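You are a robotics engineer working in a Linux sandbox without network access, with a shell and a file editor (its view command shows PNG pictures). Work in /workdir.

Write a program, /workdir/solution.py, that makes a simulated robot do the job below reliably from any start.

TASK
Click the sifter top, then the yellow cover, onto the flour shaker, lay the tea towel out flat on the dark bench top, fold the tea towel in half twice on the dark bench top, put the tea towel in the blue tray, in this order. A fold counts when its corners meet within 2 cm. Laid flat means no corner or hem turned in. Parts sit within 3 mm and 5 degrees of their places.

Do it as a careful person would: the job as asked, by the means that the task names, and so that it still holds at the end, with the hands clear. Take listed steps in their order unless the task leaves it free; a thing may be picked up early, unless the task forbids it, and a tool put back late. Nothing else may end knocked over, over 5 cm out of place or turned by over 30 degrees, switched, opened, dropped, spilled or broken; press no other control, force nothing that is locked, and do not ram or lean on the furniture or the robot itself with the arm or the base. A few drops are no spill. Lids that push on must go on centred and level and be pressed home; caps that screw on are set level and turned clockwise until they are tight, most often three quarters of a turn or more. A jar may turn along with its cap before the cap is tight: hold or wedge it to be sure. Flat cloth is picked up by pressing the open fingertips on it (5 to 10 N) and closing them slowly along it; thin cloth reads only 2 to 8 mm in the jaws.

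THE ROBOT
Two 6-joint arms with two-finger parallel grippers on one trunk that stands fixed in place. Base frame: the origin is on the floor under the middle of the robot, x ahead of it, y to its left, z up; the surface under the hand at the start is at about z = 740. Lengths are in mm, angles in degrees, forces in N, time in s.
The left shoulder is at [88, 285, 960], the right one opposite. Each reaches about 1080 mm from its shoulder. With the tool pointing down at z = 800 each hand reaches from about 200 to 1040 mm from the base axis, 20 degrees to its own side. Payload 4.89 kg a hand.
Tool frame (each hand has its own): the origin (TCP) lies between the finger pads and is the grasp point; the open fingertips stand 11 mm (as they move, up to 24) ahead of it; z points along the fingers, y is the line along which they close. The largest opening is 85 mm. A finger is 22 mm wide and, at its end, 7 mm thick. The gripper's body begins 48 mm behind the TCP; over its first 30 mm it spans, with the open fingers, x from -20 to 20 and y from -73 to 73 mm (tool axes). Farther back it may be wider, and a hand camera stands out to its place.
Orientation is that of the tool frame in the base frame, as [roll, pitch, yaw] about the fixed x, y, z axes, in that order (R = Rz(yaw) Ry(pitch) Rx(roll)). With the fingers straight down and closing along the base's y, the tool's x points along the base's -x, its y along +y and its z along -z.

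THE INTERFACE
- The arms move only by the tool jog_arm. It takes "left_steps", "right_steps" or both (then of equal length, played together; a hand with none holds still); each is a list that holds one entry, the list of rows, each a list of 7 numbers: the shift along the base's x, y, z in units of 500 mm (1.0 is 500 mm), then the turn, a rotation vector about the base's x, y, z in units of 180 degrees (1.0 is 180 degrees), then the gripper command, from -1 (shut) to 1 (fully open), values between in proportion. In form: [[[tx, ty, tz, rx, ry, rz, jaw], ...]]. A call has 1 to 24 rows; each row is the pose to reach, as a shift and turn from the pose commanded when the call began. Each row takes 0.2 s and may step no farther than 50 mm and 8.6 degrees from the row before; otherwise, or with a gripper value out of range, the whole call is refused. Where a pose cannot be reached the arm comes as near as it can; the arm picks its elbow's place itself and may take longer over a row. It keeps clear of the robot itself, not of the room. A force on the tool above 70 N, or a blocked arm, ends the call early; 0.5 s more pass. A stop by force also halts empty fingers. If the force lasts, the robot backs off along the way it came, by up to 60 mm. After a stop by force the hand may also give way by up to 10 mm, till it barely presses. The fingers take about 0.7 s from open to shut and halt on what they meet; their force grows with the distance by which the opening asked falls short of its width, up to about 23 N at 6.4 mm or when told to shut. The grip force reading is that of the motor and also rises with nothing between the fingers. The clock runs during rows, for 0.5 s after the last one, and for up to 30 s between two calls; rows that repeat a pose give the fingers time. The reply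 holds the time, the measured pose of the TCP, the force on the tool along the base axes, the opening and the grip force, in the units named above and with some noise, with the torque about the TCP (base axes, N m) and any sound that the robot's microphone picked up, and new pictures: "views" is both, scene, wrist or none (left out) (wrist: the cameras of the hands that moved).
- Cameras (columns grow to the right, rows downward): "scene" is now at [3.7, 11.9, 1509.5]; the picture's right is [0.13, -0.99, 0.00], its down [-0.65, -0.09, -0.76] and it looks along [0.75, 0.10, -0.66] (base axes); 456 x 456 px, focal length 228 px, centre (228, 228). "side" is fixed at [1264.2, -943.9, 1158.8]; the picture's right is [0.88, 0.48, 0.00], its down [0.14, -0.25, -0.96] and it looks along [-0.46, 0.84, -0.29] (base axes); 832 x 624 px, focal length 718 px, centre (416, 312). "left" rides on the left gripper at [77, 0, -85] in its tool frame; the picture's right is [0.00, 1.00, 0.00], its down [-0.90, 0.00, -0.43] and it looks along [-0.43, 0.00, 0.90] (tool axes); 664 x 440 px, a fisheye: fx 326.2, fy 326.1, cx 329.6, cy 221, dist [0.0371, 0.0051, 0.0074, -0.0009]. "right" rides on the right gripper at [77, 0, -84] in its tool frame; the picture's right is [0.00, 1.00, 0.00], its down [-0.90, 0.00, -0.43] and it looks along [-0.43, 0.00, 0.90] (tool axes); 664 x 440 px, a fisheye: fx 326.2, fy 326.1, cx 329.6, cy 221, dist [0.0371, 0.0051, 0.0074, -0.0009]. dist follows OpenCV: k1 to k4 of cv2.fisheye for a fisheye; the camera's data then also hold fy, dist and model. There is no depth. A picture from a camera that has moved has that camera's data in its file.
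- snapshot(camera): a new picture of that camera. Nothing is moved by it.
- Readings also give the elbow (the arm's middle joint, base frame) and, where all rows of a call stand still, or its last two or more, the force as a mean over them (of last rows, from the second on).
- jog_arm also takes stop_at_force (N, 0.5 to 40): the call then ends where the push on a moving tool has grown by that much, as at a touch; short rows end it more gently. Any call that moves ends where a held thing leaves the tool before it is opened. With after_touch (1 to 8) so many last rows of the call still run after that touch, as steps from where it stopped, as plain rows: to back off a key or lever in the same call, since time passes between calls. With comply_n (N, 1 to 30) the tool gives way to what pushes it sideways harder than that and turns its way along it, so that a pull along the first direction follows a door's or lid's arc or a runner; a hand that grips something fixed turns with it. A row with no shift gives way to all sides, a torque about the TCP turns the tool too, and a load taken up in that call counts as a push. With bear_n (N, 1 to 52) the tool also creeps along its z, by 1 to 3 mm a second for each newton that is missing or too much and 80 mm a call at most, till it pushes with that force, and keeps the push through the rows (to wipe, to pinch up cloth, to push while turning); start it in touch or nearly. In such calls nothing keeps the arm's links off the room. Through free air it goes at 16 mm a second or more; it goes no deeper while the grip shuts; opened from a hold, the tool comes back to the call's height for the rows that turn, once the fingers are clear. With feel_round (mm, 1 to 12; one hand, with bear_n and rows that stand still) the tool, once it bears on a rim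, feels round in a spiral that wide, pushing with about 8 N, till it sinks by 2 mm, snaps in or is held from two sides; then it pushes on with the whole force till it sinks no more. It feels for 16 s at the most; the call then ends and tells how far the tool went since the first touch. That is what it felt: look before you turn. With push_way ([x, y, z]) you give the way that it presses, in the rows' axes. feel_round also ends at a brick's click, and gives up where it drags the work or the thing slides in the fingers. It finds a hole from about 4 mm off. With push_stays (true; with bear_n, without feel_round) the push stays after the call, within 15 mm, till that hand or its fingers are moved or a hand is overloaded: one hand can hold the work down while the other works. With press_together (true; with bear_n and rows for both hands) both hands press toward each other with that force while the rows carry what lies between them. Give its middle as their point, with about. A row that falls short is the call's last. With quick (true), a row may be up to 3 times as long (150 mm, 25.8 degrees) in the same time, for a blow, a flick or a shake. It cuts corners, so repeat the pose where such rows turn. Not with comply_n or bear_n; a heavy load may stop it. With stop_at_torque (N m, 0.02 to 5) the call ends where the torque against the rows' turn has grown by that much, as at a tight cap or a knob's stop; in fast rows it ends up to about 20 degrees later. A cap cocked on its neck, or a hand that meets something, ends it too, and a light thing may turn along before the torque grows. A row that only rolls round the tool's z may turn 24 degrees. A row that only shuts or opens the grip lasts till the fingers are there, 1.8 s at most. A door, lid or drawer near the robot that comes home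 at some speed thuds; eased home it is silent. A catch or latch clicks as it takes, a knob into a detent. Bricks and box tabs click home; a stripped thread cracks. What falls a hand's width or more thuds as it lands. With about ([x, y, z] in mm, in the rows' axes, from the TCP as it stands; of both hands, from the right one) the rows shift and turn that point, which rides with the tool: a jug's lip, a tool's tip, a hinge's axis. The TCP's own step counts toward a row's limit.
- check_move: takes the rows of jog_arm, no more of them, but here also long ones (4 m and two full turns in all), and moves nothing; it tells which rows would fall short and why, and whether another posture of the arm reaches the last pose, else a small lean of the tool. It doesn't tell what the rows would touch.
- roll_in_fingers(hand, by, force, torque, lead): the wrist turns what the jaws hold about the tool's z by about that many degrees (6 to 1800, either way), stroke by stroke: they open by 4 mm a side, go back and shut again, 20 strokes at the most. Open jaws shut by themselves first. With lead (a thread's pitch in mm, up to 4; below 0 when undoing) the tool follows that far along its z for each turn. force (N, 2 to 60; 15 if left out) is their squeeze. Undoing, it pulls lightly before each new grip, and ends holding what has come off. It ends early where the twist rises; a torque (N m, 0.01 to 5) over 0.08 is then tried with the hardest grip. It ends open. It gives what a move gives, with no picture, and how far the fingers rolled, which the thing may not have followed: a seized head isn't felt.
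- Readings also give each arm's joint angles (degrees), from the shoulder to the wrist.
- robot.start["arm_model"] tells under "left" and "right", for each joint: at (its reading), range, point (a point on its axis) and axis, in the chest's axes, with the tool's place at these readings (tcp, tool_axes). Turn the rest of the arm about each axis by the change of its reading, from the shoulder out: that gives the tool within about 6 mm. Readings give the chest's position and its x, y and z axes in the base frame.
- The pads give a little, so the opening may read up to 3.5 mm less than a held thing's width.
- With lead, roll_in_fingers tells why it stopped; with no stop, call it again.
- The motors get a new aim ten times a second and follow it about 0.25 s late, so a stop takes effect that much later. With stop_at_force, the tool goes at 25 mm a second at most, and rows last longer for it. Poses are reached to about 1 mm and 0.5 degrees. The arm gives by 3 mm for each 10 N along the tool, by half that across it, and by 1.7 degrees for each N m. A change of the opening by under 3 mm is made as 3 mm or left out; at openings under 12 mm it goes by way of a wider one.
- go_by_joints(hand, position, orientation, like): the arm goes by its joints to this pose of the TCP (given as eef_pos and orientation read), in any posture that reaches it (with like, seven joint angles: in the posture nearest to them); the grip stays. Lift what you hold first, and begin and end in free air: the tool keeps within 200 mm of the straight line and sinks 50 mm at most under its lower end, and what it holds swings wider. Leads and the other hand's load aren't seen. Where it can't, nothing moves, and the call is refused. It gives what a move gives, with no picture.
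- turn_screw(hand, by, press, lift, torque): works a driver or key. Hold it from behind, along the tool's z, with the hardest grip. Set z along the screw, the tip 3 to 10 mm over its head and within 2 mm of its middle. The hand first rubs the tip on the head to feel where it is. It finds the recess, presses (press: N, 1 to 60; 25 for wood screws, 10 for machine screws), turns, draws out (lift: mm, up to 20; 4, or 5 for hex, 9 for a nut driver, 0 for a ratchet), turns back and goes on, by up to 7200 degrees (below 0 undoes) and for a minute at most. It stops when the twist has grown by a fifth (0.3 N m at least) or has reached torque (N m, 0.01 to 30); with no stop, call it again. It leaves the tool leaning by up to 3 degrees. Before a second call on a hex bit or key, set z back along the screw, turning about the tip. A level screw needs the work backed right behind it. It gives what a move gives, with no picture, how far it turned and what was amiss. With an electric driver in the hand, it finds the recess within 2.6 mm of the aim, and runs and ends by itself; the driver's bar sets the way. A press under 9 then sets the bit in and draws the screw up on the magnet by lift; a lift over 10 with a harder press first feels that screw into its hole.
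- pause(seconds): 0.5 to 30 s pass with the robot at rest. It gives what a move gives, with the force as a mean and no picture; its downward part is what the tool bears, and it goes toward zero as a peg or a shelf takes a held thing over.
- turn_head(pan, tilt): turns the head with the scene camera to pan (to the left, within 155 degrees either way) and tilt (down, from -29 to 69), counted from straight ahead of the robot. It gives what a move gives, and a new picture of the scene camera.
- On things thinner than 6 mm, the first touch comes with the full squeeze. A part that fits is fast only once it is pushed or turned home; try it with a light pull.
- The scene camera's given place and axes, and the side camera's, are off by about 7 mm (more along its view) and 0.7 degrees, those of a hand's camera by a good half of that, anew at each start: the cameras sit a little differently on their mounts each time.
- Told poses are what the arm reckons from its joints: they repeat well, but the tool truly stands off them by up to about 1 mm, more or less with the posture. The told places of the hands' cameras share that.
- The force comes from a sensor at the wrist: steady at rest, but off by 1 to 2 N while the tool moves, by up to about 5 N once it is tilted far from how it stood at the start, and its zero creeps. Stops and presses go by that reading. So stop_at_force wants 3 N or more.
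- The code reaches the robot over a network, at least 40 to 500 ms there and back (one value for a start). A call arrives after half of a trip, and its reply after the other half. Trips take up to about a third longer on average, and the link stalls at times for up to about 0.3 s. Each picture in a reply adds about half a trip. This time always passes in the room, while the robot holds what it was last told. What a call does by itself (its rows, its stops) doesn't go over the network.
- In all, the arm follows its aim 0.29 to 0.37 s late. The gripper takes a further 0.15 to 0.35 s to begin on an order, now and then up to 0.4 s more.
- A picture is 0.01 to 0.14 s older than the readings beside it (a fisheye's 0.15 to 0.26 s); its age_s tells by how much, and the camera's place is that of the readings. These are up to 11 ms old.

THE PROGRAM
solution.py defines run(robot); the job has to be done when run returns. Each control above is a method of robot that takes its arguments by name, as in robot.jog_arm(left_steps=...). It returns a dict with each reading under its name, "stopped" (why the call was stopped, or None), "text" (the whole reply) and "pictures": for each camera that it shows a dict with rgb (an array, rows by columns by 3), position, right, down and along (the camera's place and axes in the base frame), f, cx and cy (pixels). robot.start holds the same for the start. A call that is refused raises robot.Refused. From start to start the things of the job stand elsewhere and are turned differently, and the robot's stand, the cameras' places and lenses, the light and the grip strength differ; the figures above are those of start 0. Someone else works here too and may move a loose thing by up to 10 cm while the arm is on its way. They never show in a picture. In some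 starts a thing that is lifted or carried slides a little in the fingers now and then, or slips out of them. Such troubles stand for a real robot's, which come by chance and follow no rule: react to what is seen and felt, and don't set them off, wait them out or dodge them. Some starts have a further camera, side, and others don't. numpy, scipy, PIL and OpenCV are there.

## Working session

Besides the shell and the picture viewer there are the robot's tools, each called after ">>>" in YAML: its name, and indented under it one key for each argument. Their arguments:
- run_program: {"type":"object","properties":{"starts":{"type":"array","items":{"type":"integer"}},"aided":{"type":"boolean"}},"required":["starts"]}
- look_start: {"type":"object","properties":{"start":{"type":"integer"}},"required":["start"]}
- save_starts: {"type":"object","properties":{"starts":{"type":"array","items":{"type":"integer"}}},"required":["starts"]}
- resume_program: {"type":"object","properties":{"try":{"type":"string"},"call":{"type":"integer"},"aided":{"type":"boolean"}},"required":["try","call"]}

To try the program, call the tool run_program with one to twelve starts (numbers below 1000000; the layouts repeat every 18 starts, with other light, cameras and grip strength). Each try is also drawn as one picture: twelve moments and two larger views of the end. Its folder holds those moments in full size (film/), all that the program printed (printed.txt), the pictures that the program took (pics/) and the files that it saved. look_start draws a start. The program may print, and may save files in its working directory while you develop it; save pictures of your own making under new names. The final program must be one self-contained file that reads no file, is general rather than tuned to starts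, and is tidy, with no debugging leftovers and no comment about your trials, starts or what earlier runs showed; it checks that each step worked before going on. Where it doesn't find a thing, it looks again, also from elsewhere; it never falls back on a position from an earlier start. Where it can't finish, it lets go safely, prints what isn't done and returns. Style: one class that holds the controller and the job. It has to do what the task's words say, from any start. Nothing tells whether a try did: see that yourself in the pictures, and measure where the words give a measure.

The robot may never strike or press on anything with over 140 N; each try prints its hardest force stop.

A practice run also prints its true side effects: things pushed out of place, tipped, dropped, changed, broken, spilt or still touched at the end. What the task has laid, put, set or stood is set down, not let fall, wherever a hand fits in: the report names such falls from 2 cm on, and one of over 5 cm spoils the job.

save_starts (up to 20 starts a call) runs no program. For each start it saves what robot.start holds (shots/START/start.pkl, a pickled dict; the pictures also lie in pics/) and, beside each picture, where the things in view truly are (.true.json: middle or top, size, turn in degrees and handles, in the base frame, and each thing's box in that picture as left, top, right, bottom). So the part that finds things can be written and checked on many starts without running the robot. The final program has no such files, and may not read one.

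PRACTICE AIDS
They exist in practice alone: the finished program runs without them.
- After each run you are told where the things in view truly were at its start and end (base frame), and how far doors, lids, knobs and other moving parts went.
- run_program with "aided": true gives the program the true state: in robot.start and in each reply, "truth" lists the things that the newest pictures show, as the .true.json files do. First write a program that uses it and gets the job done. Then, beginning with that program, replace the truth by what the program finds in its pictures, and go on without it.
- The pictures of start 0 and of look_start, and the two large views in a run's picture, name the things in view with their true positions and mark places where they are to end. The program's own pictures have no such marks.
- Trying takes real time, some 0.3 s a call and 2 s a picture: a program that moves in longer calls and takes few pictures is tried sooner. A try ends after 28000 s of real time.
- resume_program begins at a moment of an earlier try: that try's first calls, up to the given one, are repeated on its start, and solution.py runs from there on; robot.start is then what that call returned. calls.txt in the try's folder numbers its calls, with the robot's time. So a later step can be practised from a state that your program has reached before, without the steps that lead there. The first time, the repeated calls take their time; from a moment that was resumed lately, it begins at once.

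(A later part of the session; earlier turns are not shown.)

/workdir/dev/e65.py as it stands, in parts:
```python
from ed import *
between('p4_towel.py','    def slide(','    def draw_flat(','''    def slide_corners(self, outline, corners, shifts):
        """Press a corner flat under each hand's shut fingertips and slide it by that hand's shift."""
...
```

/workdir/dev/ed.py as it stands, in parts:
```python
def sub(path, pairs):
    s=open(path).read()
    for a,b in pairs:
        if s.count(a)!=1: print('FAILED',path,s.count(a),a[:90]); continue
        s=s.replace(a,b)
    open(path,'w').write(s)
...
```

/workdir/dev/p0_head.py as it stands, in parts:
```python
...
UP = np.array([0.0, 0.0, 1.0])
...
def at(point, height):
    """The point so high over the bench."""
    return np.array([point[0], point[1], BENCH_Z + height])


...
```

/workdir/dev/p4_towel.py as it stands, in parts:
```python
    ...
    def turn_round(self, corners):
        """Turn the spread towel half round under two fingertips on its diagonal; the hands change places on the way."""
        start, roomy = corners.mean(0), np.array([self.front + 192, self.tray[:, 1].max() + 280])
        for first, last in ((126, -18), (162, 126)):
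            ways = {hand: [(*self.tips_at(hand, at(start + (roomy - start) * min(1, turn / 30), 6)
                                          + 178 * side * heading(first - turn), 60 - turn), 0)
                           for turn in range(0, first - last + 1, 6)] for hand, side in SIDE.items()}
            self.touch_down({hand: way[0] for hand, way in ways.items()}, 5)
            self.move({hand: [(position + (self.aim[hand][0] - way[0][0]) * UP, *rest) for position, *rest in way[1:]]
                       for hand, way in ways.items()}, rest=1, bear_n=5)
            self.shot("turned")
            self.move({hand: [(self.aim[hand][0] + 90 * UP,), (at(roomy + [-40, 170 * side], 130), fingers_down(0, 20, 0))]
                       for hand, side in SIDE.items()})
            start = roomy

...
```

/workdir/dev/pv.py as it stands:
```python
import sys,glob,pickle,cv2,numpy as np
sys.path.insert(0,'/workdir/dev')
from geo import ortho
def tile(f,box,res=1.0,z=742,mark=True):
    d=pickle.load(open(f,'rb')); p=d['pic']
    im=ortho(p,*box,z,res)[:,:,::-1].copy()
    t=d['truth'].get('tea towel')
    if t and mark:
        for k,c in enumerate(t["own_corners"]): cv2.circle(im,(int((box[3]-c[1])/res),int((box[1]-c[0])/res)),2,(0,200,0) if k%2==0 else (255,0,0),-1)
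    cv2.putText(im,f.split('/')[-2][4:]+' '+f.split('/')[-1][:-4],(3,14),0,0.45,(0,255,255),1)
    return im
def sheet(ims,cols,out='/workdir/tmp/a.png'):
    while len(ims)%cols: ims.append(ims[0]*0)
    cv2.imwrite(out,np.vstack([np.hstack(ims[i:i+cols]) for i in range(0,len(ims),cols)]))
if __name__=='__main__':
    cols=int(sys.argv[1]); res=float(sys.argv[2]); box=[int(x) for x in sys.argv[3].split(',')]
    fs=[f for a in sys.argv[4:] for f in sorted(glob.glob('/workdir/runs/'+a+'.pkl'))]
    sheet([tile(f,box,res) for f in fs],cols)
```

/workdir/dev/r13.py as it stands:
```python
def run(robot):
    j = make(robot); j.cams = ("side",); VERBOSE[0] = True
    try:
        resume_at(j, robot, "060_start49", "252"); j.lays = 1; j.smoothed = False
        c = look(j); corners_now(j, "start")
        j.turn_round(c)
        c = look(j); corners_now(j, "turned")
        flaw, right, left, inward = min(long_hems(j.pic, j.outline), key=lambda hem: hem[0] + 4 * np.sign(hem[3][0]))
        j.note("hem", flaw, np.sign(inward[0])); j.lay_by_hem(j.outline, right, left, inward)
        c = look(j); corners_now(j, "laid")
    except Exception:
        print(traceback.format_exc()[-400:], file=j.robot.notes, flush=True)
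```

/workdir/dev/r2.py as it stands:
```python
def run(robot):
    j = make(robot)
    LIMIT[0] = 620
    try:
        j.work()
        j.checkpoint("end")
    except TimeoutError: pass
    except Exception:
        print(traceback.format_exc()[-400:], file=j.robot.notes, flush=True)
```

View /workdir/tmp/a.png

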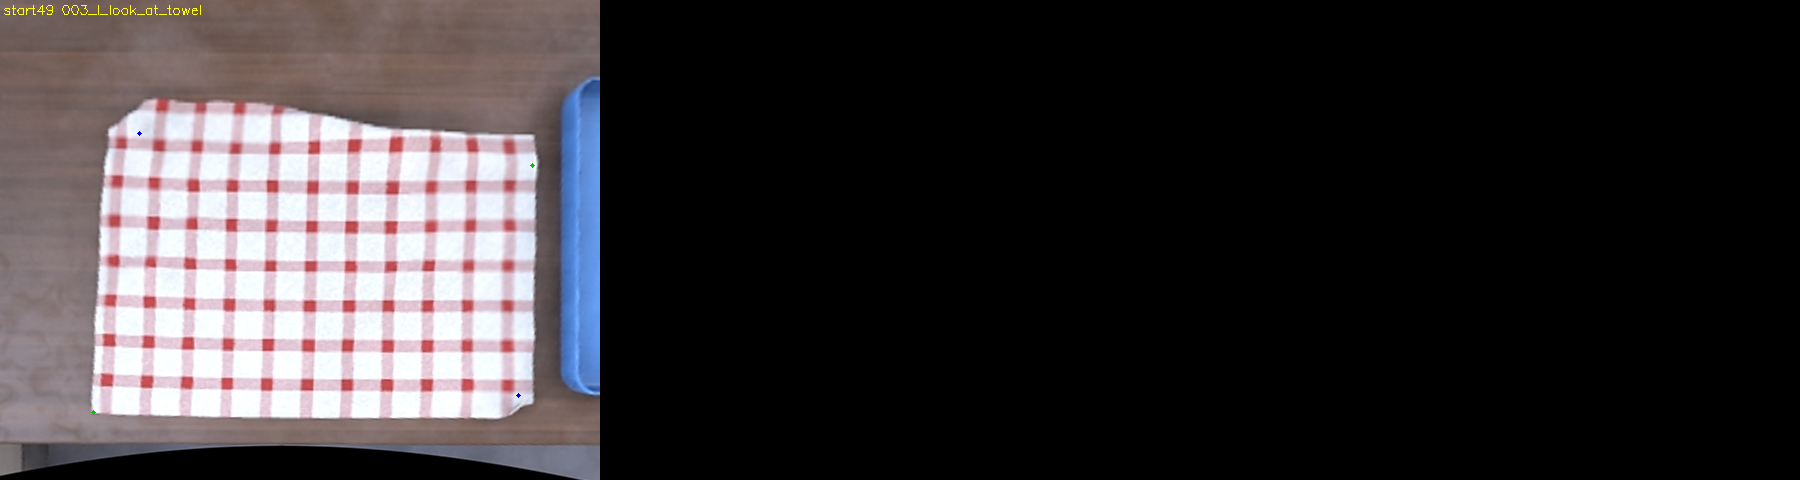

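```bash
cd /workdir/dev; python3 - <<'E'
from ed import *
sub('p4_towel.py',[("((126, -18), (162, 126))","((126, 6), (162, 102))"),("[(self.aim[hand][0] + 90 * UP,), (at(roomy","[(self.aim[hand][0] + 50 * UP,), (at(roomy")])
E
./mk.sh p0_head.py p1_motion.py p2_vision.py p3_lids.py p4_towel.py p5_job.py devwrap.py r13.py; python3 fake.py 2>&1 | grep -v put_in_tray
```

```text
ok
013_start0 -70.0
True
013_start2 -0.08497923242452998
  short right [883.  30. 870.] ['smooth_corner']
True
```

>>> resume_program:
  try: "060_start49"
  call: 252
  aided: true

```text
start 49: the program ran to its end; ended at 648 s after 45 calls; force stops 0; side effects: none; picture: runs/066_start49/film.png
truly, at the start (base frame, mm): flour shaker middle [899.0, 462.0, 784.0], turned 29.0 degrees; sifter top middle [710.0, 516.0, 751.0], turned -3.0 degrees; shaker cover middle [823.0, 612.0, 747.0], turned -24.0 degrees; tea towel middle [829.0, 247.0, 761.0], its own corners [[829.0, 364.0, 741.0], [812.0, 261.0, 741.0], [906.0, 131.0, 741.0], [835.0, 216.0, 780.0]], 18% lying open; dark bench top top [885.0, 150.0, 740.0], turned -90.0 degrees; linen tray top [780.0, -195.0, 744.0], turned -90.0 degrees
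truly, at the end (base frame, mm): flour shaker middle [924.0, 622.0, 784.0], turned 29.0 degrees; sifter top middle [924.0, 622.0, 831.0], turned -3.0 degrees; shaker cover middle [924.0, 622.0, 841.0], turned -24.0 degrees; tea towel middle [764.0, 180.0, 741.0], its own corners [[607.0, 401.0, 741.0], [900.0, 379.0, 749.0], [923.0, -37.0, 741.0], [610.0, -36.0, 741.0]], 99% lying open; dark bench top top [885.0, 150.0, 740.0], turned -90.0 degrees; linen tray top [780.0, -195.0, 744.0], turned -90.0 degrees; blue tray middle [780.0, -195.0, 755.0], turned -90.0 degrees
```

```bash
cd /workdir/dev; cut -c1-130 ../runs/066*/notes.txt; python3 pv.py 2 1 540,1020,-120,480 '066_start49/0*'
```

```text
look #3 t551 None [276,431,325,441] 30 [14,3,30,5] | open 0.94 top 22 sides [231 425 282 394]
    start [[855, -52, 1], [625, -38, 18], [608, 387, 1], [887, 341, 1]] top 22.0 tips [[766, 201, 376], [745, -315, 326]]
    turned [[565, 197, -42], [648, 397, 19], [1033, 222, 1], [870, 16, 1]] top 19.0 tips [[945, 222, 1], [591, 184, 3]]
    turned [[581, 393, 1], [867, 409, 19], [922, -11, 1], [679, 0, 1]] top 21.0 tips [[731, 377, 1], [808, 32, 2]]
look #18 t584 None [257,455,331,388] 26 [7,17,19,9] | open 0.88 top 43 sides [295 423 192 405]
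    turned [[580, 393, 1], [875, 388, 18], [868, -35, 1], [679, 0, 1]] top 43.0 tips [[765, 201, 373], [745, -315, 326]]
hem #18 t584 4 -1 
pinch #23 t603 [24,21] [24,34] 
stretch #25 t605 -16 False 402 
    hang [[547, 400, 67], [546, 366, 315], [553, -48, 302], [545, -6, 72]] top 331.0 tips [[545, 364, 316], [545, -34, 316]]
    away [[703, 400, 1], [942, 367, 13], [953, -47, 7], [689, -31, 1]] top 30.0 tips [[940, 363, 12], [940, -33, 12]]
laid #36 t629 435 | open 0.86 top 31 sides [263 416 269 431]
    slid [[607, 402, 0], [901, 379, 9], [924, -37, 1], [607, -37, 1]] top 15.0 tips [[617, 388, 1], [618, -20, 2]]
look #45 t648 None [318,434,313,435] 13 [4,4,13,3] | open 0.99 top 15 sides [293 416 313 437]
    laid [[607, 401, 1], [900, 379, 9], [923, -37, 1], [610, -36, 1]] top 15.0 tips [[763, 201, 370], [745, -315, 326]]
```

View /workdir/tmp/a.png

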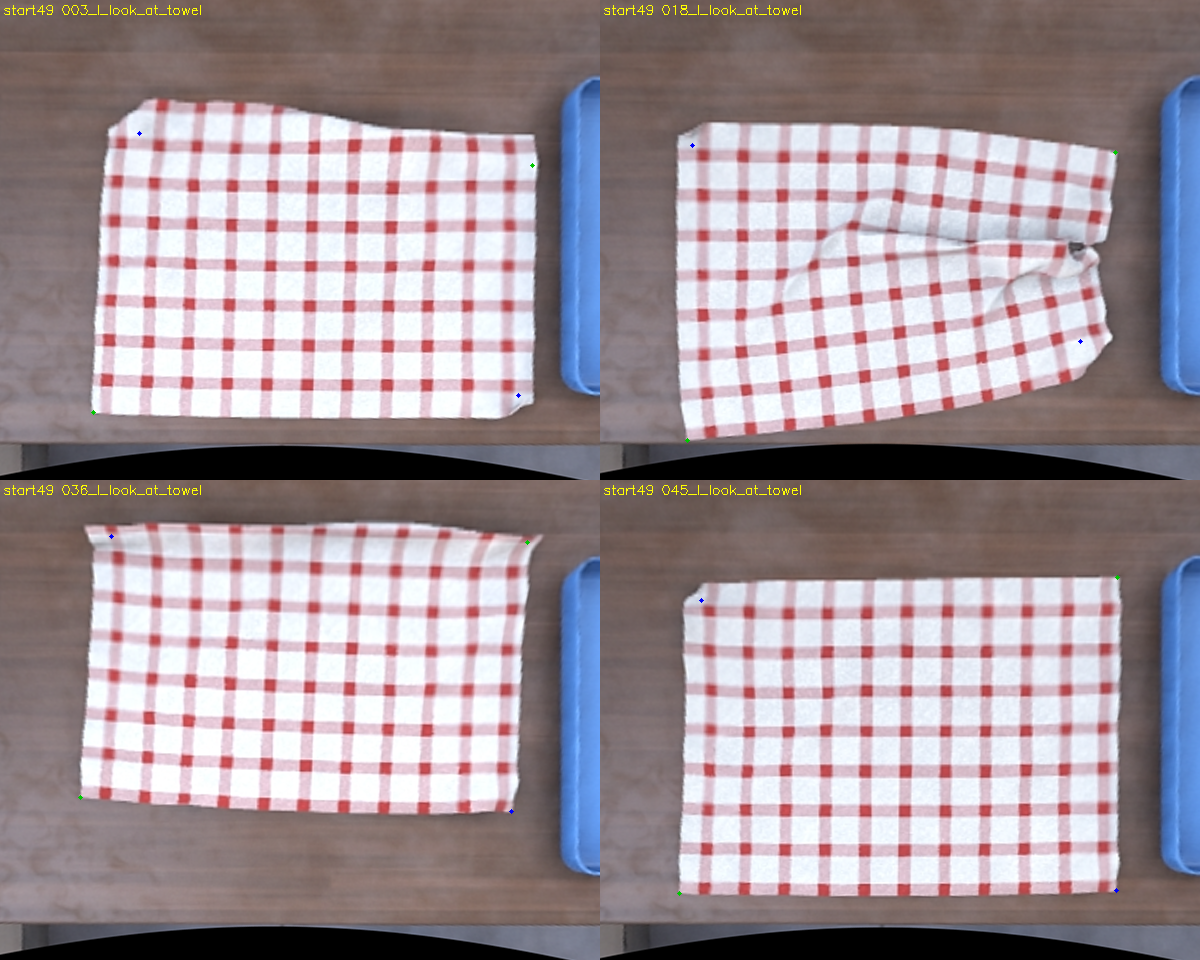

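```bash
cd /workdir/runs; for s in 38 41 47 50 51; do grep -h -A2 "^slack" 060_start$s/notes.txt | grep -v "^--" | grep -E "^(slack|pinch)" | tr '\n' ';' | sed 's/ t[0-9]* / /g'; echo; done; grep -n -B3 -A8 "^7[3-4] " 060_start41/log.txt | cut -c1-150 | head -20; cd ../dev;  python3 pv.py 3 1 540,1060,-120,480 '060_start40/200*' '060_start40/209*' '060_start40/225*'; ls ../runs/060_start40 | grep -E "^s2[012]"
```

```text
slack #140 [36,11] ;pinch #141 [32,28] [23,28] ;slack #173 [68,6] ;pinch #174 [52,28] ;slack #229 [32,4] ;pinch #230 [29,27] ;slack #241 [59,11] ;pinch #242 [49,23] ;slack #267 [36,4] ;slack #268 [36,4] ;pinch #269 [36,4] ;
slack #77 [37,5] ;slack #78 [37,4] ;pinch #79 [27,38] ;slack #138 [27,11] ;pinch #139 [24,38] [24,38] ;
slack #115 [45,7] ;slack #120 [45,8] ;pinch #125 [45,8] ;slack #155 [48,4] [36,3] ;slack #156 [36,3] ;pinch #157 [36,31] [36,3] ;slack #176 [36,6] ;pinch #177 [27,30] ;
slack #185 [43,5] ;slack #190 [43,5] ;pinch #195 [43,5] ;slack #202 [41,9] ;pinch #203 [35,32] ;slack #245 [41,9] ;pinch #246 [19,32] [35,32] ;slack #278 [32,6] ;pinch #279 [65,20] [24,32] ;
slack #91 [27,12] ;pinch #92 [23,27] ;slack #103 [39,6] ;slack #104 [39,6] ;pinch #105 [39,6] ;slack #141 [47,5] ;slack #146 [47,5] ;pinch #151 [27,28] [47,4] ;slack #227 [27,10] ;pinch #228 [20,28] [27,28] ;
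70-70 t=125.6 persist>work_on_towel>shake_out {} | r [745.2, -364.7, 1089.9] F[0.0, 0.3, 0.7] w85.3 g0.1 
71-71 t=127.3 release>let_go>set_jaws {} | l [622.3, 529.9, 776.5] F[0.0, 0.4, -0.4] w29.6 g0.0 
72-72 t=128.7 work_on_towel>shake_out>release {} | l [621.3, 529.7, 876.1] F[-0.4, 0.8, -0.9] w29.6 g0.1 
73:73 t=131.6 pinch>touch_down>travel {} | l [740.0, 160.9, 805.9] F[-0.6, 0.4, 0.1] w40.8 g0.1 
74:74 t=133.0 pinch_at>pinch>touch_down {} | l [739.9, 161.4, 770.3] F[-0.5, 0.6, 0.1] w40.8 g0.1 
75-75 t=134.6 pinch_at>pinch>touch_down {'bear_n': 6} | l [740.1, 161.0, 763.7] F[-1.4, 0.9, 5.8] w40.8 g1.5 
76-76 t=142.7 pinch_at>pinch>slide_fingers {'bear_n': 6} | l [740.4, 160.7, 765.8] F[0.3, -1.1, 6.4] w3.7 g5.1 
77-77 t=144.5 pinch_tip>pinch_at>pinch {} | l [739.6, 161.1, 770.8] F[-0.4, 0.5, -0.6] w3.7 g4.6 
78-78 t=150.6 pinch>grip>set_jaws {} | l [739.6, 161.1, 770.8] F[-0.7, 0.6, -0.8] w3.7 g4.1 
79-79 t=152.4 pinch>grip>set_jaws {} | l [739.6, 161.1, 770.8] F[-0.6, 0.4, -0.8] w2.7 g37.5 
80-80 t=153.5 pinch_tip>pinch_at>pinch {} | l [739.7, 160.9, 780.4] F[-0.4, 0.5, -0.8] w2.7 g37.3 
81-81 t=157.9 work_on_towel>shake_out>trail {} | l [805.7, -59.8, 1287.7] F[1.3, 1.0, -2.3] w2.7 g37.8 
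82-82 t=163.5 work_on_towel>shake_out>trail {} | l [629.1, 505.5, 789.7] F[-0.4, -0.6, -0.5] w2.7 g37.6 
s205_slid.jpg
s218_hang.jpg
s220_down.jpg
```

View /workdir/tmp/a.png

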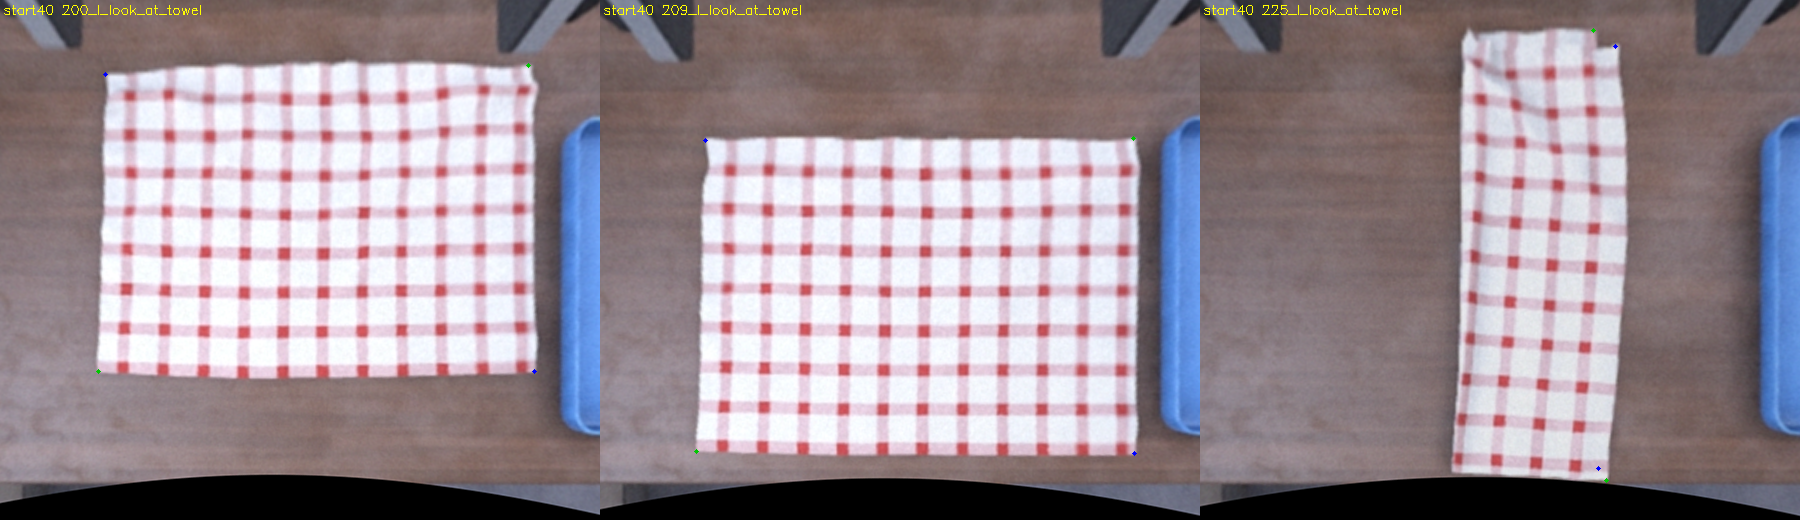

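```bash
cd /workdir/dev; wc -l p*.py devwrap.py r2.py; cat p0_head.py p1_motion.py
```

```text
  257 p0_head.py
  148 p1_motion.py
  150 p2_vision.py
  186 p3_lids.py
  433 p4_towel.py
   42 p5_job.py
   18 pv.py
   85 devwrap.py
    9 r2.py
 1328 total
"""Cap the flour shaker, then lay out, fold and put away the tea towel.

Lengths are in mm, angles in degrees, forces in N, all in the robot's base frame.
"""
import itertools

import cv2
import numpy as np
from scipy.optimize import least_squares
from scipy.spatial.transform import Rotation

LEFT, RIGHT = HANDS = ("left", "right")
SIDE = {LEFT: 1, RIGHT: -1}
UP = np.array([0.0, 0.0, 1.0])
OPEN = 85.0                 # widest opening of the jaws
REACH_OF_TIPS = 24.0        # shut fingertips ahead of the TCP
BENCH_Z = 740.0
SILL_Z = 1045.0             # top of the window sill along the bench's left end
TRAY_HEIGHT = 30.0

# Round parts: size, and the brightness profile (radius, weight) across the edge of the top face.
PARTS = {
    "shaker": dict(height=88.0, radius=27.5, edge=((23.0, -0.5), (24.8, 1.0), (26.8, -0.5))),
    "sifter": dict(height=22.0, radius=30.0, edge=((21.3, 0.5), (23.2, -1.0), (25.2, 0.5))),
    "cover": dict(height=14.0, radius=27.5, edge=((26.0, 1.0), (28.4, -1.0))),
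}
SEATED_TOP = {"sifter": 102.0, "cover": 108.0}  # height of the shaker with this lid clicked on
TOWEL_SHORT, TOWEL_LONG = 315.0, 428.0
# Outline of the towel, flat and folded once and twice: bounds of its depth and width, largest misfit of a quadrangle.
NEAT_SHAPES = (((305, 325), (423, 445), 9), ((412, 448), (140, 166), 14), ((202, 228), (146, 170), 14))
GRIP_INSET = 20.0           # from the folded towel's sides to the middle of the fingers that take its end
MOST_LAYS = 6               # by a hem, before the towel is shaken out afresh
ONE_LAYER = 2.65            # a ridge of a single layer reads less than this in the jaws


def heading(degrees):
    """Level unit vector that points so many degrees to the left of straight ahead."""
    return np.array([np.cos(np.radians(degrees)), np.sin(np.radians(degrees)), 0.0])


def bearing(vector):
    return float(np.degrees(np.arctan2(vector[1], vector[0])))


def unit(vector):
    return np.asarray(vector, float) / max(np.linalg.norm(vector), 1e-9)


def at(point, height):
    """The point so high over the bench."""
    return np.array([point[0], point[1], BENCH_Z + height])


def fingers_down(yaw=0.0, lean=0.0, toward=None):
    """Tool pointing down, its camera looking along `yaw`, its tips leaning `toward` a bearing."""
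    axis = np.cross(heading(yaw if toward is None else toward), UP)
    return Rotation.from_rotvec(np.radians(lean) * axis) * Rotation.from_euler("xyz", [180, 0, 180 + yaw], degrees=True)


def tip_reach(opening):
    """The fingertips swing back as the jaws open."""
    return REACH_OF_TIPS - 0.9 * (57.0 - np.sqrt(57.0 ** 2 - (opening / 2 - 4.6) ** 2))


def hand_spheres(opening):
    """Fingers, knuckles, body, camera and plug of a hand as rows of x, y, z, radius in tool axes."""
    pairs = [(opening / 2 + 4, tip_reach(opening) - 10, 12), (opening / 2 + 10, -20, 18), (50, -62, 24)]
    return np.array([(0, side * y, z, r) for y, z, r in pairs for side in (-1, 1)]
                    + [(0, 0, -90, 42), (0, 0, -140, 45), (84, 0, -90, 24), (-52, 0, -105, 28)])


def camera_axes(picture):
    return np.array([picture["right"], picture["down"], picture["along"]], float)


def fisheye_gain(picture, angle):
    return 1 + sum(k * angle ** (2 * n + 2) for n, k in enumerate(picture["dist"]))


def to_pixels(picture, points):
    """Where points show in a hand camera's picture."""
    local = (np.asarray(points) - picture["position"]) @ camera_axes(picture).T
    radius = np.maximum(np.hypot(local[..., 0], local[..., 1]), 1e-6)
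    angle = np.arctan2(radius, local[..., 2])
    scale = angle * fisheye_gain(picture, angle) / radius
    return np.stack([picture["cx"] + picture["f"] * scale * local[..., 0],
                     picture["cy"] + picture["fy"] * scale * local[..., 1]], -1)


def to_plane(picture, pixels, z):
    """Where the rays through pixels of a hand camera meet the level plane at z."""
    offset = (pixels - [picture["cx"], picture["cy"]]) / [picture["f"], picture["fy"]]
    radius = angle = np.maximum(np.linalg.norm(offset, axis=1), 1e-9)
    for _ in range(6):
        angle = radius / fisheye_gain(picture, angle)
    rays = np.c_[offset * (np.sin(angle) / radius)[:, None], np.cos(angle)] @ camera_axes(picture)
    return picture["position"] + rays * ((z - picture["position"][2]) / rays[:, 2:])


def remounted(picture, error):
    """The picture with its camera shifted (mm) and turned (mrad) in its own axes."""
    axes = camera_axes(picture)
    right, down, along = Rotation.from_rotvec(error[3:] / 1000).as_matrix() @ axes
    return dict(picture, position=picture["position"] + error[:3] @ axes, right=right, down=down, along=along)


def clear_of_fingers(picture, position, rotation, opening, loaded=False):
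    """Mask of the pixels that show the room, not the hand, its load or the lens's dark corners."""
    rows, columns = picture["rgb"].shape[:2]
    clear = cv2.circle(np.zeros((rows, columns), np.uint8), (columns // 2, rows // 2), 350, 1, -1)
    clear[:2] = clear[-55:] = clear[:, :3] = clear[:, -3:] = 0
    half, tip = opening / 2, tip_reach(opening) + 3
    profile = [(half - 3, tip), (half + 13, tip), (half + 36, -24), (80, -52), (10, -52), (half - 5, -25)]
    shapes = [[(x, side * y, z) for x in (-14, 14) for y, z in profile] for side in (-1, 1)]
    if loaded:
        shapes.append([(x, y, z) for x in (-33, 33) for y in (-half, half) for z in (tip + 6, -8)])
    for shape in shapes:
        pixels = to_pixels(picture, position + rotation.apply(shape))
        cv2.fillConvexPoly(clear, cv2.convexHull(pixels.astype(np.int32)), 0)
    return clear


def plan_view(picture, box, height=0.0, step=1.0):
    """Log colours of the plane so high over the bench (rows along x, columns along y), and where it is in view."""
    x, y = np.meshgrid(np.arange(box[0], box[1], step), np.arange(box[2], box[3], step), indexing="ij")
    pixels = to_pixels(picture, np.stack([x, y, np.full_like(x, BENCH_Z + height)], -1)).astype(np.float32)
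    u, v = pixels[..., 0], pixels[..., 1]
    colours = cv2.remap(np.log(picture["rgb"].astype(np.float32) + 5), u, v, cv2.INTER_LINEAR)
    return colours, cv2.remap(picture["clear"], u, v, cv2.INTER_NEAREST) > 0


def disc(radius):
    return cv2.getStructuringElement(cv2.MORPH_ELLIPSE, (2 * int(radius) + 1,) * 2)


def disc_mean(image, radius):
    kernel = disc(radius).astype(np.float32)
    return cv2.filter2D(image.astype(np.float32), -1, kernel / kernel.sum())


def outlines(mask):
    """Outer contours of a plan view's mask as arrays of row, column; the largest first."""
    found = cv2.findContours(mask.astype(np.uint8), cv2.RETR_EXTERNAL, cv2.CHAIN_APPROX_NONE)[0]
    return [c[:, 0, ::-1].astype(np.float32) for c in sorted(found, key=cv2.contourArea, reverse=True)]


def tip_of(outline, outward):
    """The outline's point farthest along a direction, and the directions of the two edges that leave it."""
    index = (outline @ outward[:2]).argmax()
    ring = np.roll(outline, -index, axis=0) - outline[index]
    return outline[index], *(unit(way[(np.linalg.norm(way, axis=1) > 45).argmax()]) for way in (ring, ring[::-1]))


def spot_on_cloth(outline, corner, along, inward, margin=15.0):
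    """The place nearest to a corner, a finger's width inside its hem, that has cloth all round it."""
    contour = outline.astype(np.float32)
    spots = [(a + abs(25 - b) / 2, corner + a * along + b * inward) for a in range(18, 90, 4) for b in range(1, 50, 4)]
    return min(spots, key=lambda spot: spot[0] + 10 * max(0, margin - cv2.pointPolygonTest(contour, spot[1], True)))[1]


def quadrangle(outline):
    """Corners of the four straight sides that fit an outline, anticlockwise from near right, and its largest misfit."""
    box = cv2.boxPoints(cv2.minAreaRect(outline.astype(np.float32))).astype(float)
    middle = box.mean(0)
    box = box[np.argsort([bearing(corner - middle) for corner in box])]
    normals, offsets = [], []
    for start, end in zip(box, np.roll(box, -1, axis=0)):
        along, inward = unit(end - start), middle - (start + end) / 2
        share = (outline - start) @ along / np.linalg.norm(end - start)
        side = outline[(np.abs(share - 0.5) < 0.4) & ((outline - start) @ inward < 0.6 * inward @ inward)]
        dx, dy, x, y = cv2.fitLine(side.astype(np.float32), cv2.DIST_HUBER, 0, 0.01, 0.01).ravel() \
            if len(side) > 10 else (*along, *start)
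        normals.append([-dy, dx])
        offsets.append(dx * y - dy * x)
    corners = np.array([np.linalg.lstsq([normals[i - 1], normals[i]], [offsets[i - 1], offsets[i]], rcond=None)[0]
                        for i in range(4)])
    border = np.linspace(corners, np.roll(corners, -1, axis=0), 30).reshape(-1, 2)
    return corners, np.linalg.norm(border[:, None] - outline, axis=2).min(1).max()


def side_lengths(corners):
    """Of the right, far, left and near side."""
    return np.linalg.norm(np.roll(corners, -1, axis=0) - corners, axis=1)


def times_folded(corners, misfit, slack=0.0):
    """0 for a towel that lies flat, 1 or 2 for one neatly folded so often, else None."""
    deep, wide = side_lengths(corners).reshape(2, 2).T
    for folds, (depth, width, most_misfit) in enumerate(NEAT_SHAPES):
        if all(low - slack < min(sides) and max(sides) < high + slack for sides, (low, high) in ((deep, depth), (wide, width))) \
                and misfit < most_misfit + slack:
            return folds
    return None


def skew(corners):
    """How far the far side is shifted to the left of the near side."""
    return (corners[1:3].mean(0) - corners[[0, 3]].mean(0)) @ unit(corners[2:].mean(0) - corners[:2].mean(0))


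def is_spread(corners):
    deep, wide = side_lengths(corners).reshape(2, 2).T
    return min(deep) > TOWEL_SHORT - 45 and max(abs(wide - TOWEL_LONG)) < 35


def weave_slant(picture, start, end, inward):
    """By how many degrees the checks just inside a line run askew to it, a crumpled stretch counting for little."""
    along = np.linspace(start, end, int(np.linalg.norm(end - start) / 1.5))
    points = along[len(along) // 10:-len(along) // 10, None] + np.arange(6, 62, 1.5)[:, None] * inward
    pixels = to_pixels(picture, np.insert(points, 2, BENCH_Z + 3, axis=-1)).astype(np.float32)
    colours = cv2.remap(np.log(picture["rgb"].astype(np.float32) + 5), pixels[..., 0], pixels[..., 1], cv2.INTER_LINEAR)
    down, right = np.gradient(cv2.GaussianBlur(colours[..., 0] - colours[..., 1], (0, 0), 1.2))
    slope = (down + 1j * right)[3:-3, 3:-3]
    turns = [np.angle((part ** 4 / (np.abs(part) ** 3 + 1e-9)).sum(), deg=True) / 4 for part in np.array_split(slope, 6)]
    return np.abs(turns).clip(0, 15).mean()


def long_hems(picture, outline):
    """Long hems that lie on top and run across the bench, each as (flaw, right end, left end, way into the cloth)."""
    hull = cv2.approxPolyDP(cv2.convexHull(outline.astype(np.float32)), 4, True)[:, 0].astype(float)
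    hems = []
    for right, left in itertools.permutations(hull, 2):
        length, along = np.linalg.norm(left - right), unit(left - right)
        inward = np.array([along[1], -along[0]])
        inward *= np.sign(inward @ (outline.mean(0) - right))
        depths = (outline - right) @ inward
        if TOWEL_LONG - 75 < length < TOWEL_LONG + 20 and along[1] > 0.55 and np.ptp(depths) > 215 and depths.min() > -175:
            slant = weave_slant(picture, right, left, inward)
            if slant < 9:
                hems.append((slant + abs(length - TOWEL_LONG) / 20, right, left, inward))
    return hems


class Job:
    """The controller and the job. A step that goes wrong raises RuntimeError and is tried afresh."""

    def __init__(self, robot):
        self.robot = robot
        self.now = robot.start
        self.model = robot.start["arm_model"]
        self.aim = {hand: self.pose(hand) for hand in HANDS}
        self.jaw = {hand: OPEN for hand in HANDS}
        self.held = {}                                  # hand -> least opening while it has its load
        self.mount_error = {hand: np.zeros(6) for hand in HANDS}
        self.front = self.left_end = None               # the bench's edges
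        self.tray = None                                # corners of the tray's rim
        self.places = {}                                # part -> where it was last seen
        self.lids_on = []
        self.snaps = 0                                  # heard since the last lid was picked up
        self.in_hand = None                             # the part that the left hand took last
        self.taken_from = None                          # its place then, and the TCP's offset from its foot
        self.shaker_home = None                         # set while the shaker stands aside
        self.folds = None                               # how often the towel is folded since it lay flat
        self.squarings = 0                              # tries to set the flat towel's skew
        self.lays = None                                # how often it was laid by a hem since it was shaken out
        self.smoothed = False                           # whether its corners were smoothed since it was last laid

    # ---------------------------------------------------------------- motion

    def pose(self, hand):
        return (np.array(self.now[hand + "_eef_pos"], float),
                Rotation.from_euler("xyz", self.now[hand + "_orientation"], degrees=True))

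    def shoulder(self, hand):
        return np.add(self.model[hand]["point"][0], self.robot.start["chest position"])

    def opening(self, hand):
        return self.now[hand + "_gripper_width"]

    def play(self, rows, **options):
        """Run rows of (position, rotation, opening) for each hand; True unless the robot stopped early."""
        count = max(map(len, rows.values()))
        for first in range(0, count, 24):
            chunk = {hand: [way[min(i, len(way) - 1)] for i in range(first, min(first + 24, count))]
                     for hand, way in rows.items()}
            steps = {}
            for hand, way in chunk.items():
                origin, turn = self.aim[hand]
                steps[hand + "_steps"] = [[[*map(float, (p - origin) / 500),
                                            *map(float, (r * turn.inv()).as_rotvec() / np.pi),
                                            float(np.clip(2 * jaw / OPEN - 1, -1, 1))] for p, r, jaw in way]]
            self.now = self.robot.jog_arm(**steps, **options)
            stopped = self.now["stopped"]
            self.snaps += any(line.startswith("heard") and "snap" in line for line in self.now["text"].splitlines())
            for hand, way in chunk.items():
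                position, rotation, self.jaw[hand] = way[-1]
                true_position, true_rotation = self.pose(hand)
                arrived = (np.linalg.norm(true_position - position) < 8
                           and (true_rotation * rotation.inv()).magnitude() < 0.06)
                keep = arrived and not stopped and "bear_n" not in options
                self.aim[hand] = (position, rotation) if keep else (true_position, true_rotation)
            for hand, least in list(self.held.items()):
                if self.opening(hand) < least:
                    del self.held[hand]
                    raise RuntimeError(f"the {hand} hand lost its load")
            if stopped:
                if "stop_at_force" not in options:
                    raise RuntimeError(stopped)
                return False
        return True

    def move(self, ways, step=45.0, rest=0, **options):
        """Lead each hand through its waypoints (position, rotation, opening); what is left out stays."""
        ways = {hand: way if isinstance(way, list) else [way] for hand, way in ways.items()}
        last = {hand: (*self.aim[hand], self.jaw[hand]) for hand in ways}
        rows = {hand: [] for hand in ways}
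        for index in range(max(map(len, ways.values()))):
            goal, count = {}, 1
            for hand, way in ways.items():
                given = (*way[min(index, len(way) - 1)], None, None)
                position, rotation, jaw = (old if new is None else new for old, new in zip(last[hand], given))
                goal[hand] = (np.asarray(position, float), rotation, jaw)
                count = max(count, np.linalg.norm(position - last[hand][0]) / step,
                            np.degrees((rotation * last[hand][1].inv()).magnitude()) / 8.3)
            count = int(np.ceil(count))
            for hand in ways:
                (p0, r0, _), (p1, r1, jaw) = last[hand], goal[hand]
                turn = (r1 * r0.inv()).as_rotvec()
                rows[hand] += [(p0 + (p1 - p0) * i / count, Rotation.from_rotvec(turn * i / count) * r0, jaw)
                               for i in range(1, count + 1)]
            last = goal
        finished = self.play({hand: way + way[-1:] * rest for hand, way in rows.items()}, **options)
        if finished and rest and not options:
            self.aim.update({hand: self.pose(hand) for hand in ways})
        return finished

    def travel(self, goals, height=0.0, rest=1):
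        """Go to the goals by way of at least this height over the bench; if an arm falls short, on an inner way."""
        for inward in (0, 60):
            ways = {}
            for hand, (position, rotation, *jaw) in goals.items():
                here = self.aim[hand][0]
                ways[hand] = [(at(here + inward * unit(self.shoulder(hand) - here), max(height, here[2] - BENCH_Z)),),
                              (at(position, max(height, position[2] - BENCH_Z)), rotation, *jaw), (position,)]
            self.move(ways, rest=rest)
            if all(np.linalg.norm(self.aim[hand][0] - goal[0]) < 10 for hand, goal in goals.items()):
                return
        raise RuntimeError("an arm fell short of its goal")

    def set_jaws(self, openings, **options):
        """Step each hand's jaws through the openings and wait until they stand still."""
        self.play({hand: [(*self.aim[hand], jaw) for jaw in steps] for hand, steps in openings.items()}, **options)
        for _ in range(4):
            moving = [hand for hand in openings if self.opening(hand) > self.jaw[hand] + 4
                      and self.now[hand + "_grasp_force"] < 12 or self.opening(hand) < self.jaw[hand] - 6]
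            if not moving:
                break
            self.play({hand: [(*self.aim[hand], self.jaw[hand])] for hand in moving})

    def let_go(self, openings):
        for hand in openings:
            self.held.pop(hand, None)
        self.set_jaws({hand: [jaw] for hand, jaw in openings.items()})

    def joints_for(self, hand, position, rotation):
        """Places of the arm's joints with the tool at this pose, or None if it is out of easy reach."""
        model = self.model[hand]
        limits = np.array(model["range"], float).T + [[8], [-8]]
        limits[:, 2] = 0
        chest = np.array(self.robot.start["chest position"])
        angles = np.array(model["at"], float)
        for _ in range(30):
            turn, shift, points, axes = np.eye(3), np.zeros(3), [], []
            for point, axis, change in zip(model["point"], model["axis"], np.radians(angles - model["at"])):
                points.append(turn @ point + shift)
                axes.append(turn @ axis)
                swing = cv2.Rodrigues(axes[-1] * change)[0]
                turn, shift = swing @ turn, swing @ (shift - points[-1]) + points[-1]
            tcp, tool = turn @ model["tcp"] + shift, turn @ np.transpose(model["tool_axes"])
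            miss = np.r_[position - chest - tcp, 300 * Rotation.from_matrix(rotation.as_matrix() @ tool.T).as_rotvec()]
            if np.linalg.norm(miss) < 1:
                return np.array(points) + chest
            jacobian = np.vstack([np.cross(axes, tcp - np.array(points)).T, 300 * np.transpose(axes)])
            change = np.degrees(jacobian.T @ np.linalg.solve(jacobian @ jacobian.T + 25 * np.eye(6), miss))
            angles = np.clip(angles + change * min(1, 25 / np.abs(change).max()), *limits)
        return None

    def reaches(self, hand, position, rotation):
        """Whether the arm gets there with its elbow and wrist clear of the window sill."""
        joints = self.joints_for(hand, position, rotation)
        return joints is not None and all(y < self.left_end - 76 or z > SILL_Z + 70 for _, y, z in joints[3:])

    def leaning_to_reach(self, hand, position, yaw, least=0.0, toward=None, ahead=0.0, splay=0.0):
        """The most upright tool that gets a point so far ahead of its TCP there; it leans outward by default."""
        if toward is None:
            toward = bearing(position - self.shoulder(hand))
        for lean in np.arange(least, 69, 4):
            rotation = fingers_down(yaw, lean, toward) * Rotation.from_euler("y", -splay, degrees=True)
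            tcp = position - rotation.apply([0, 0, ahead])
            if self.reaches(hand, tcp, rotation) and self.reaches(hand, at(tcp, max(tcp[2] - BENCH_Z, 110) + 20), rotation):
                return rotation
        raise RuntimeError(f"{np.round(position)} is out of the {hand} hand's reach")

    def clearance(self, position, rotation, opening, ignore=()):
        """Least gap between the hand at this pose and the round parts."""
        spheres = hand_spheres(opening)
        centres = position + rotation.apply(spheres[:, :3])
        gaps = [100.0]
        for name, place in self.places.items():
            if name not in ignore:
                beside = np.linalg.norm(centres[:, :2] - place[:2], axis=1) - 30
                above = centres[:, 2] - BENCH_Z - self.height_of(name)
                gaps.append((np.hypot(np.maximum(beside, 0), np.maximum(above, 0)) - spheres[:, 3]).min())
        return min(gaps)
```

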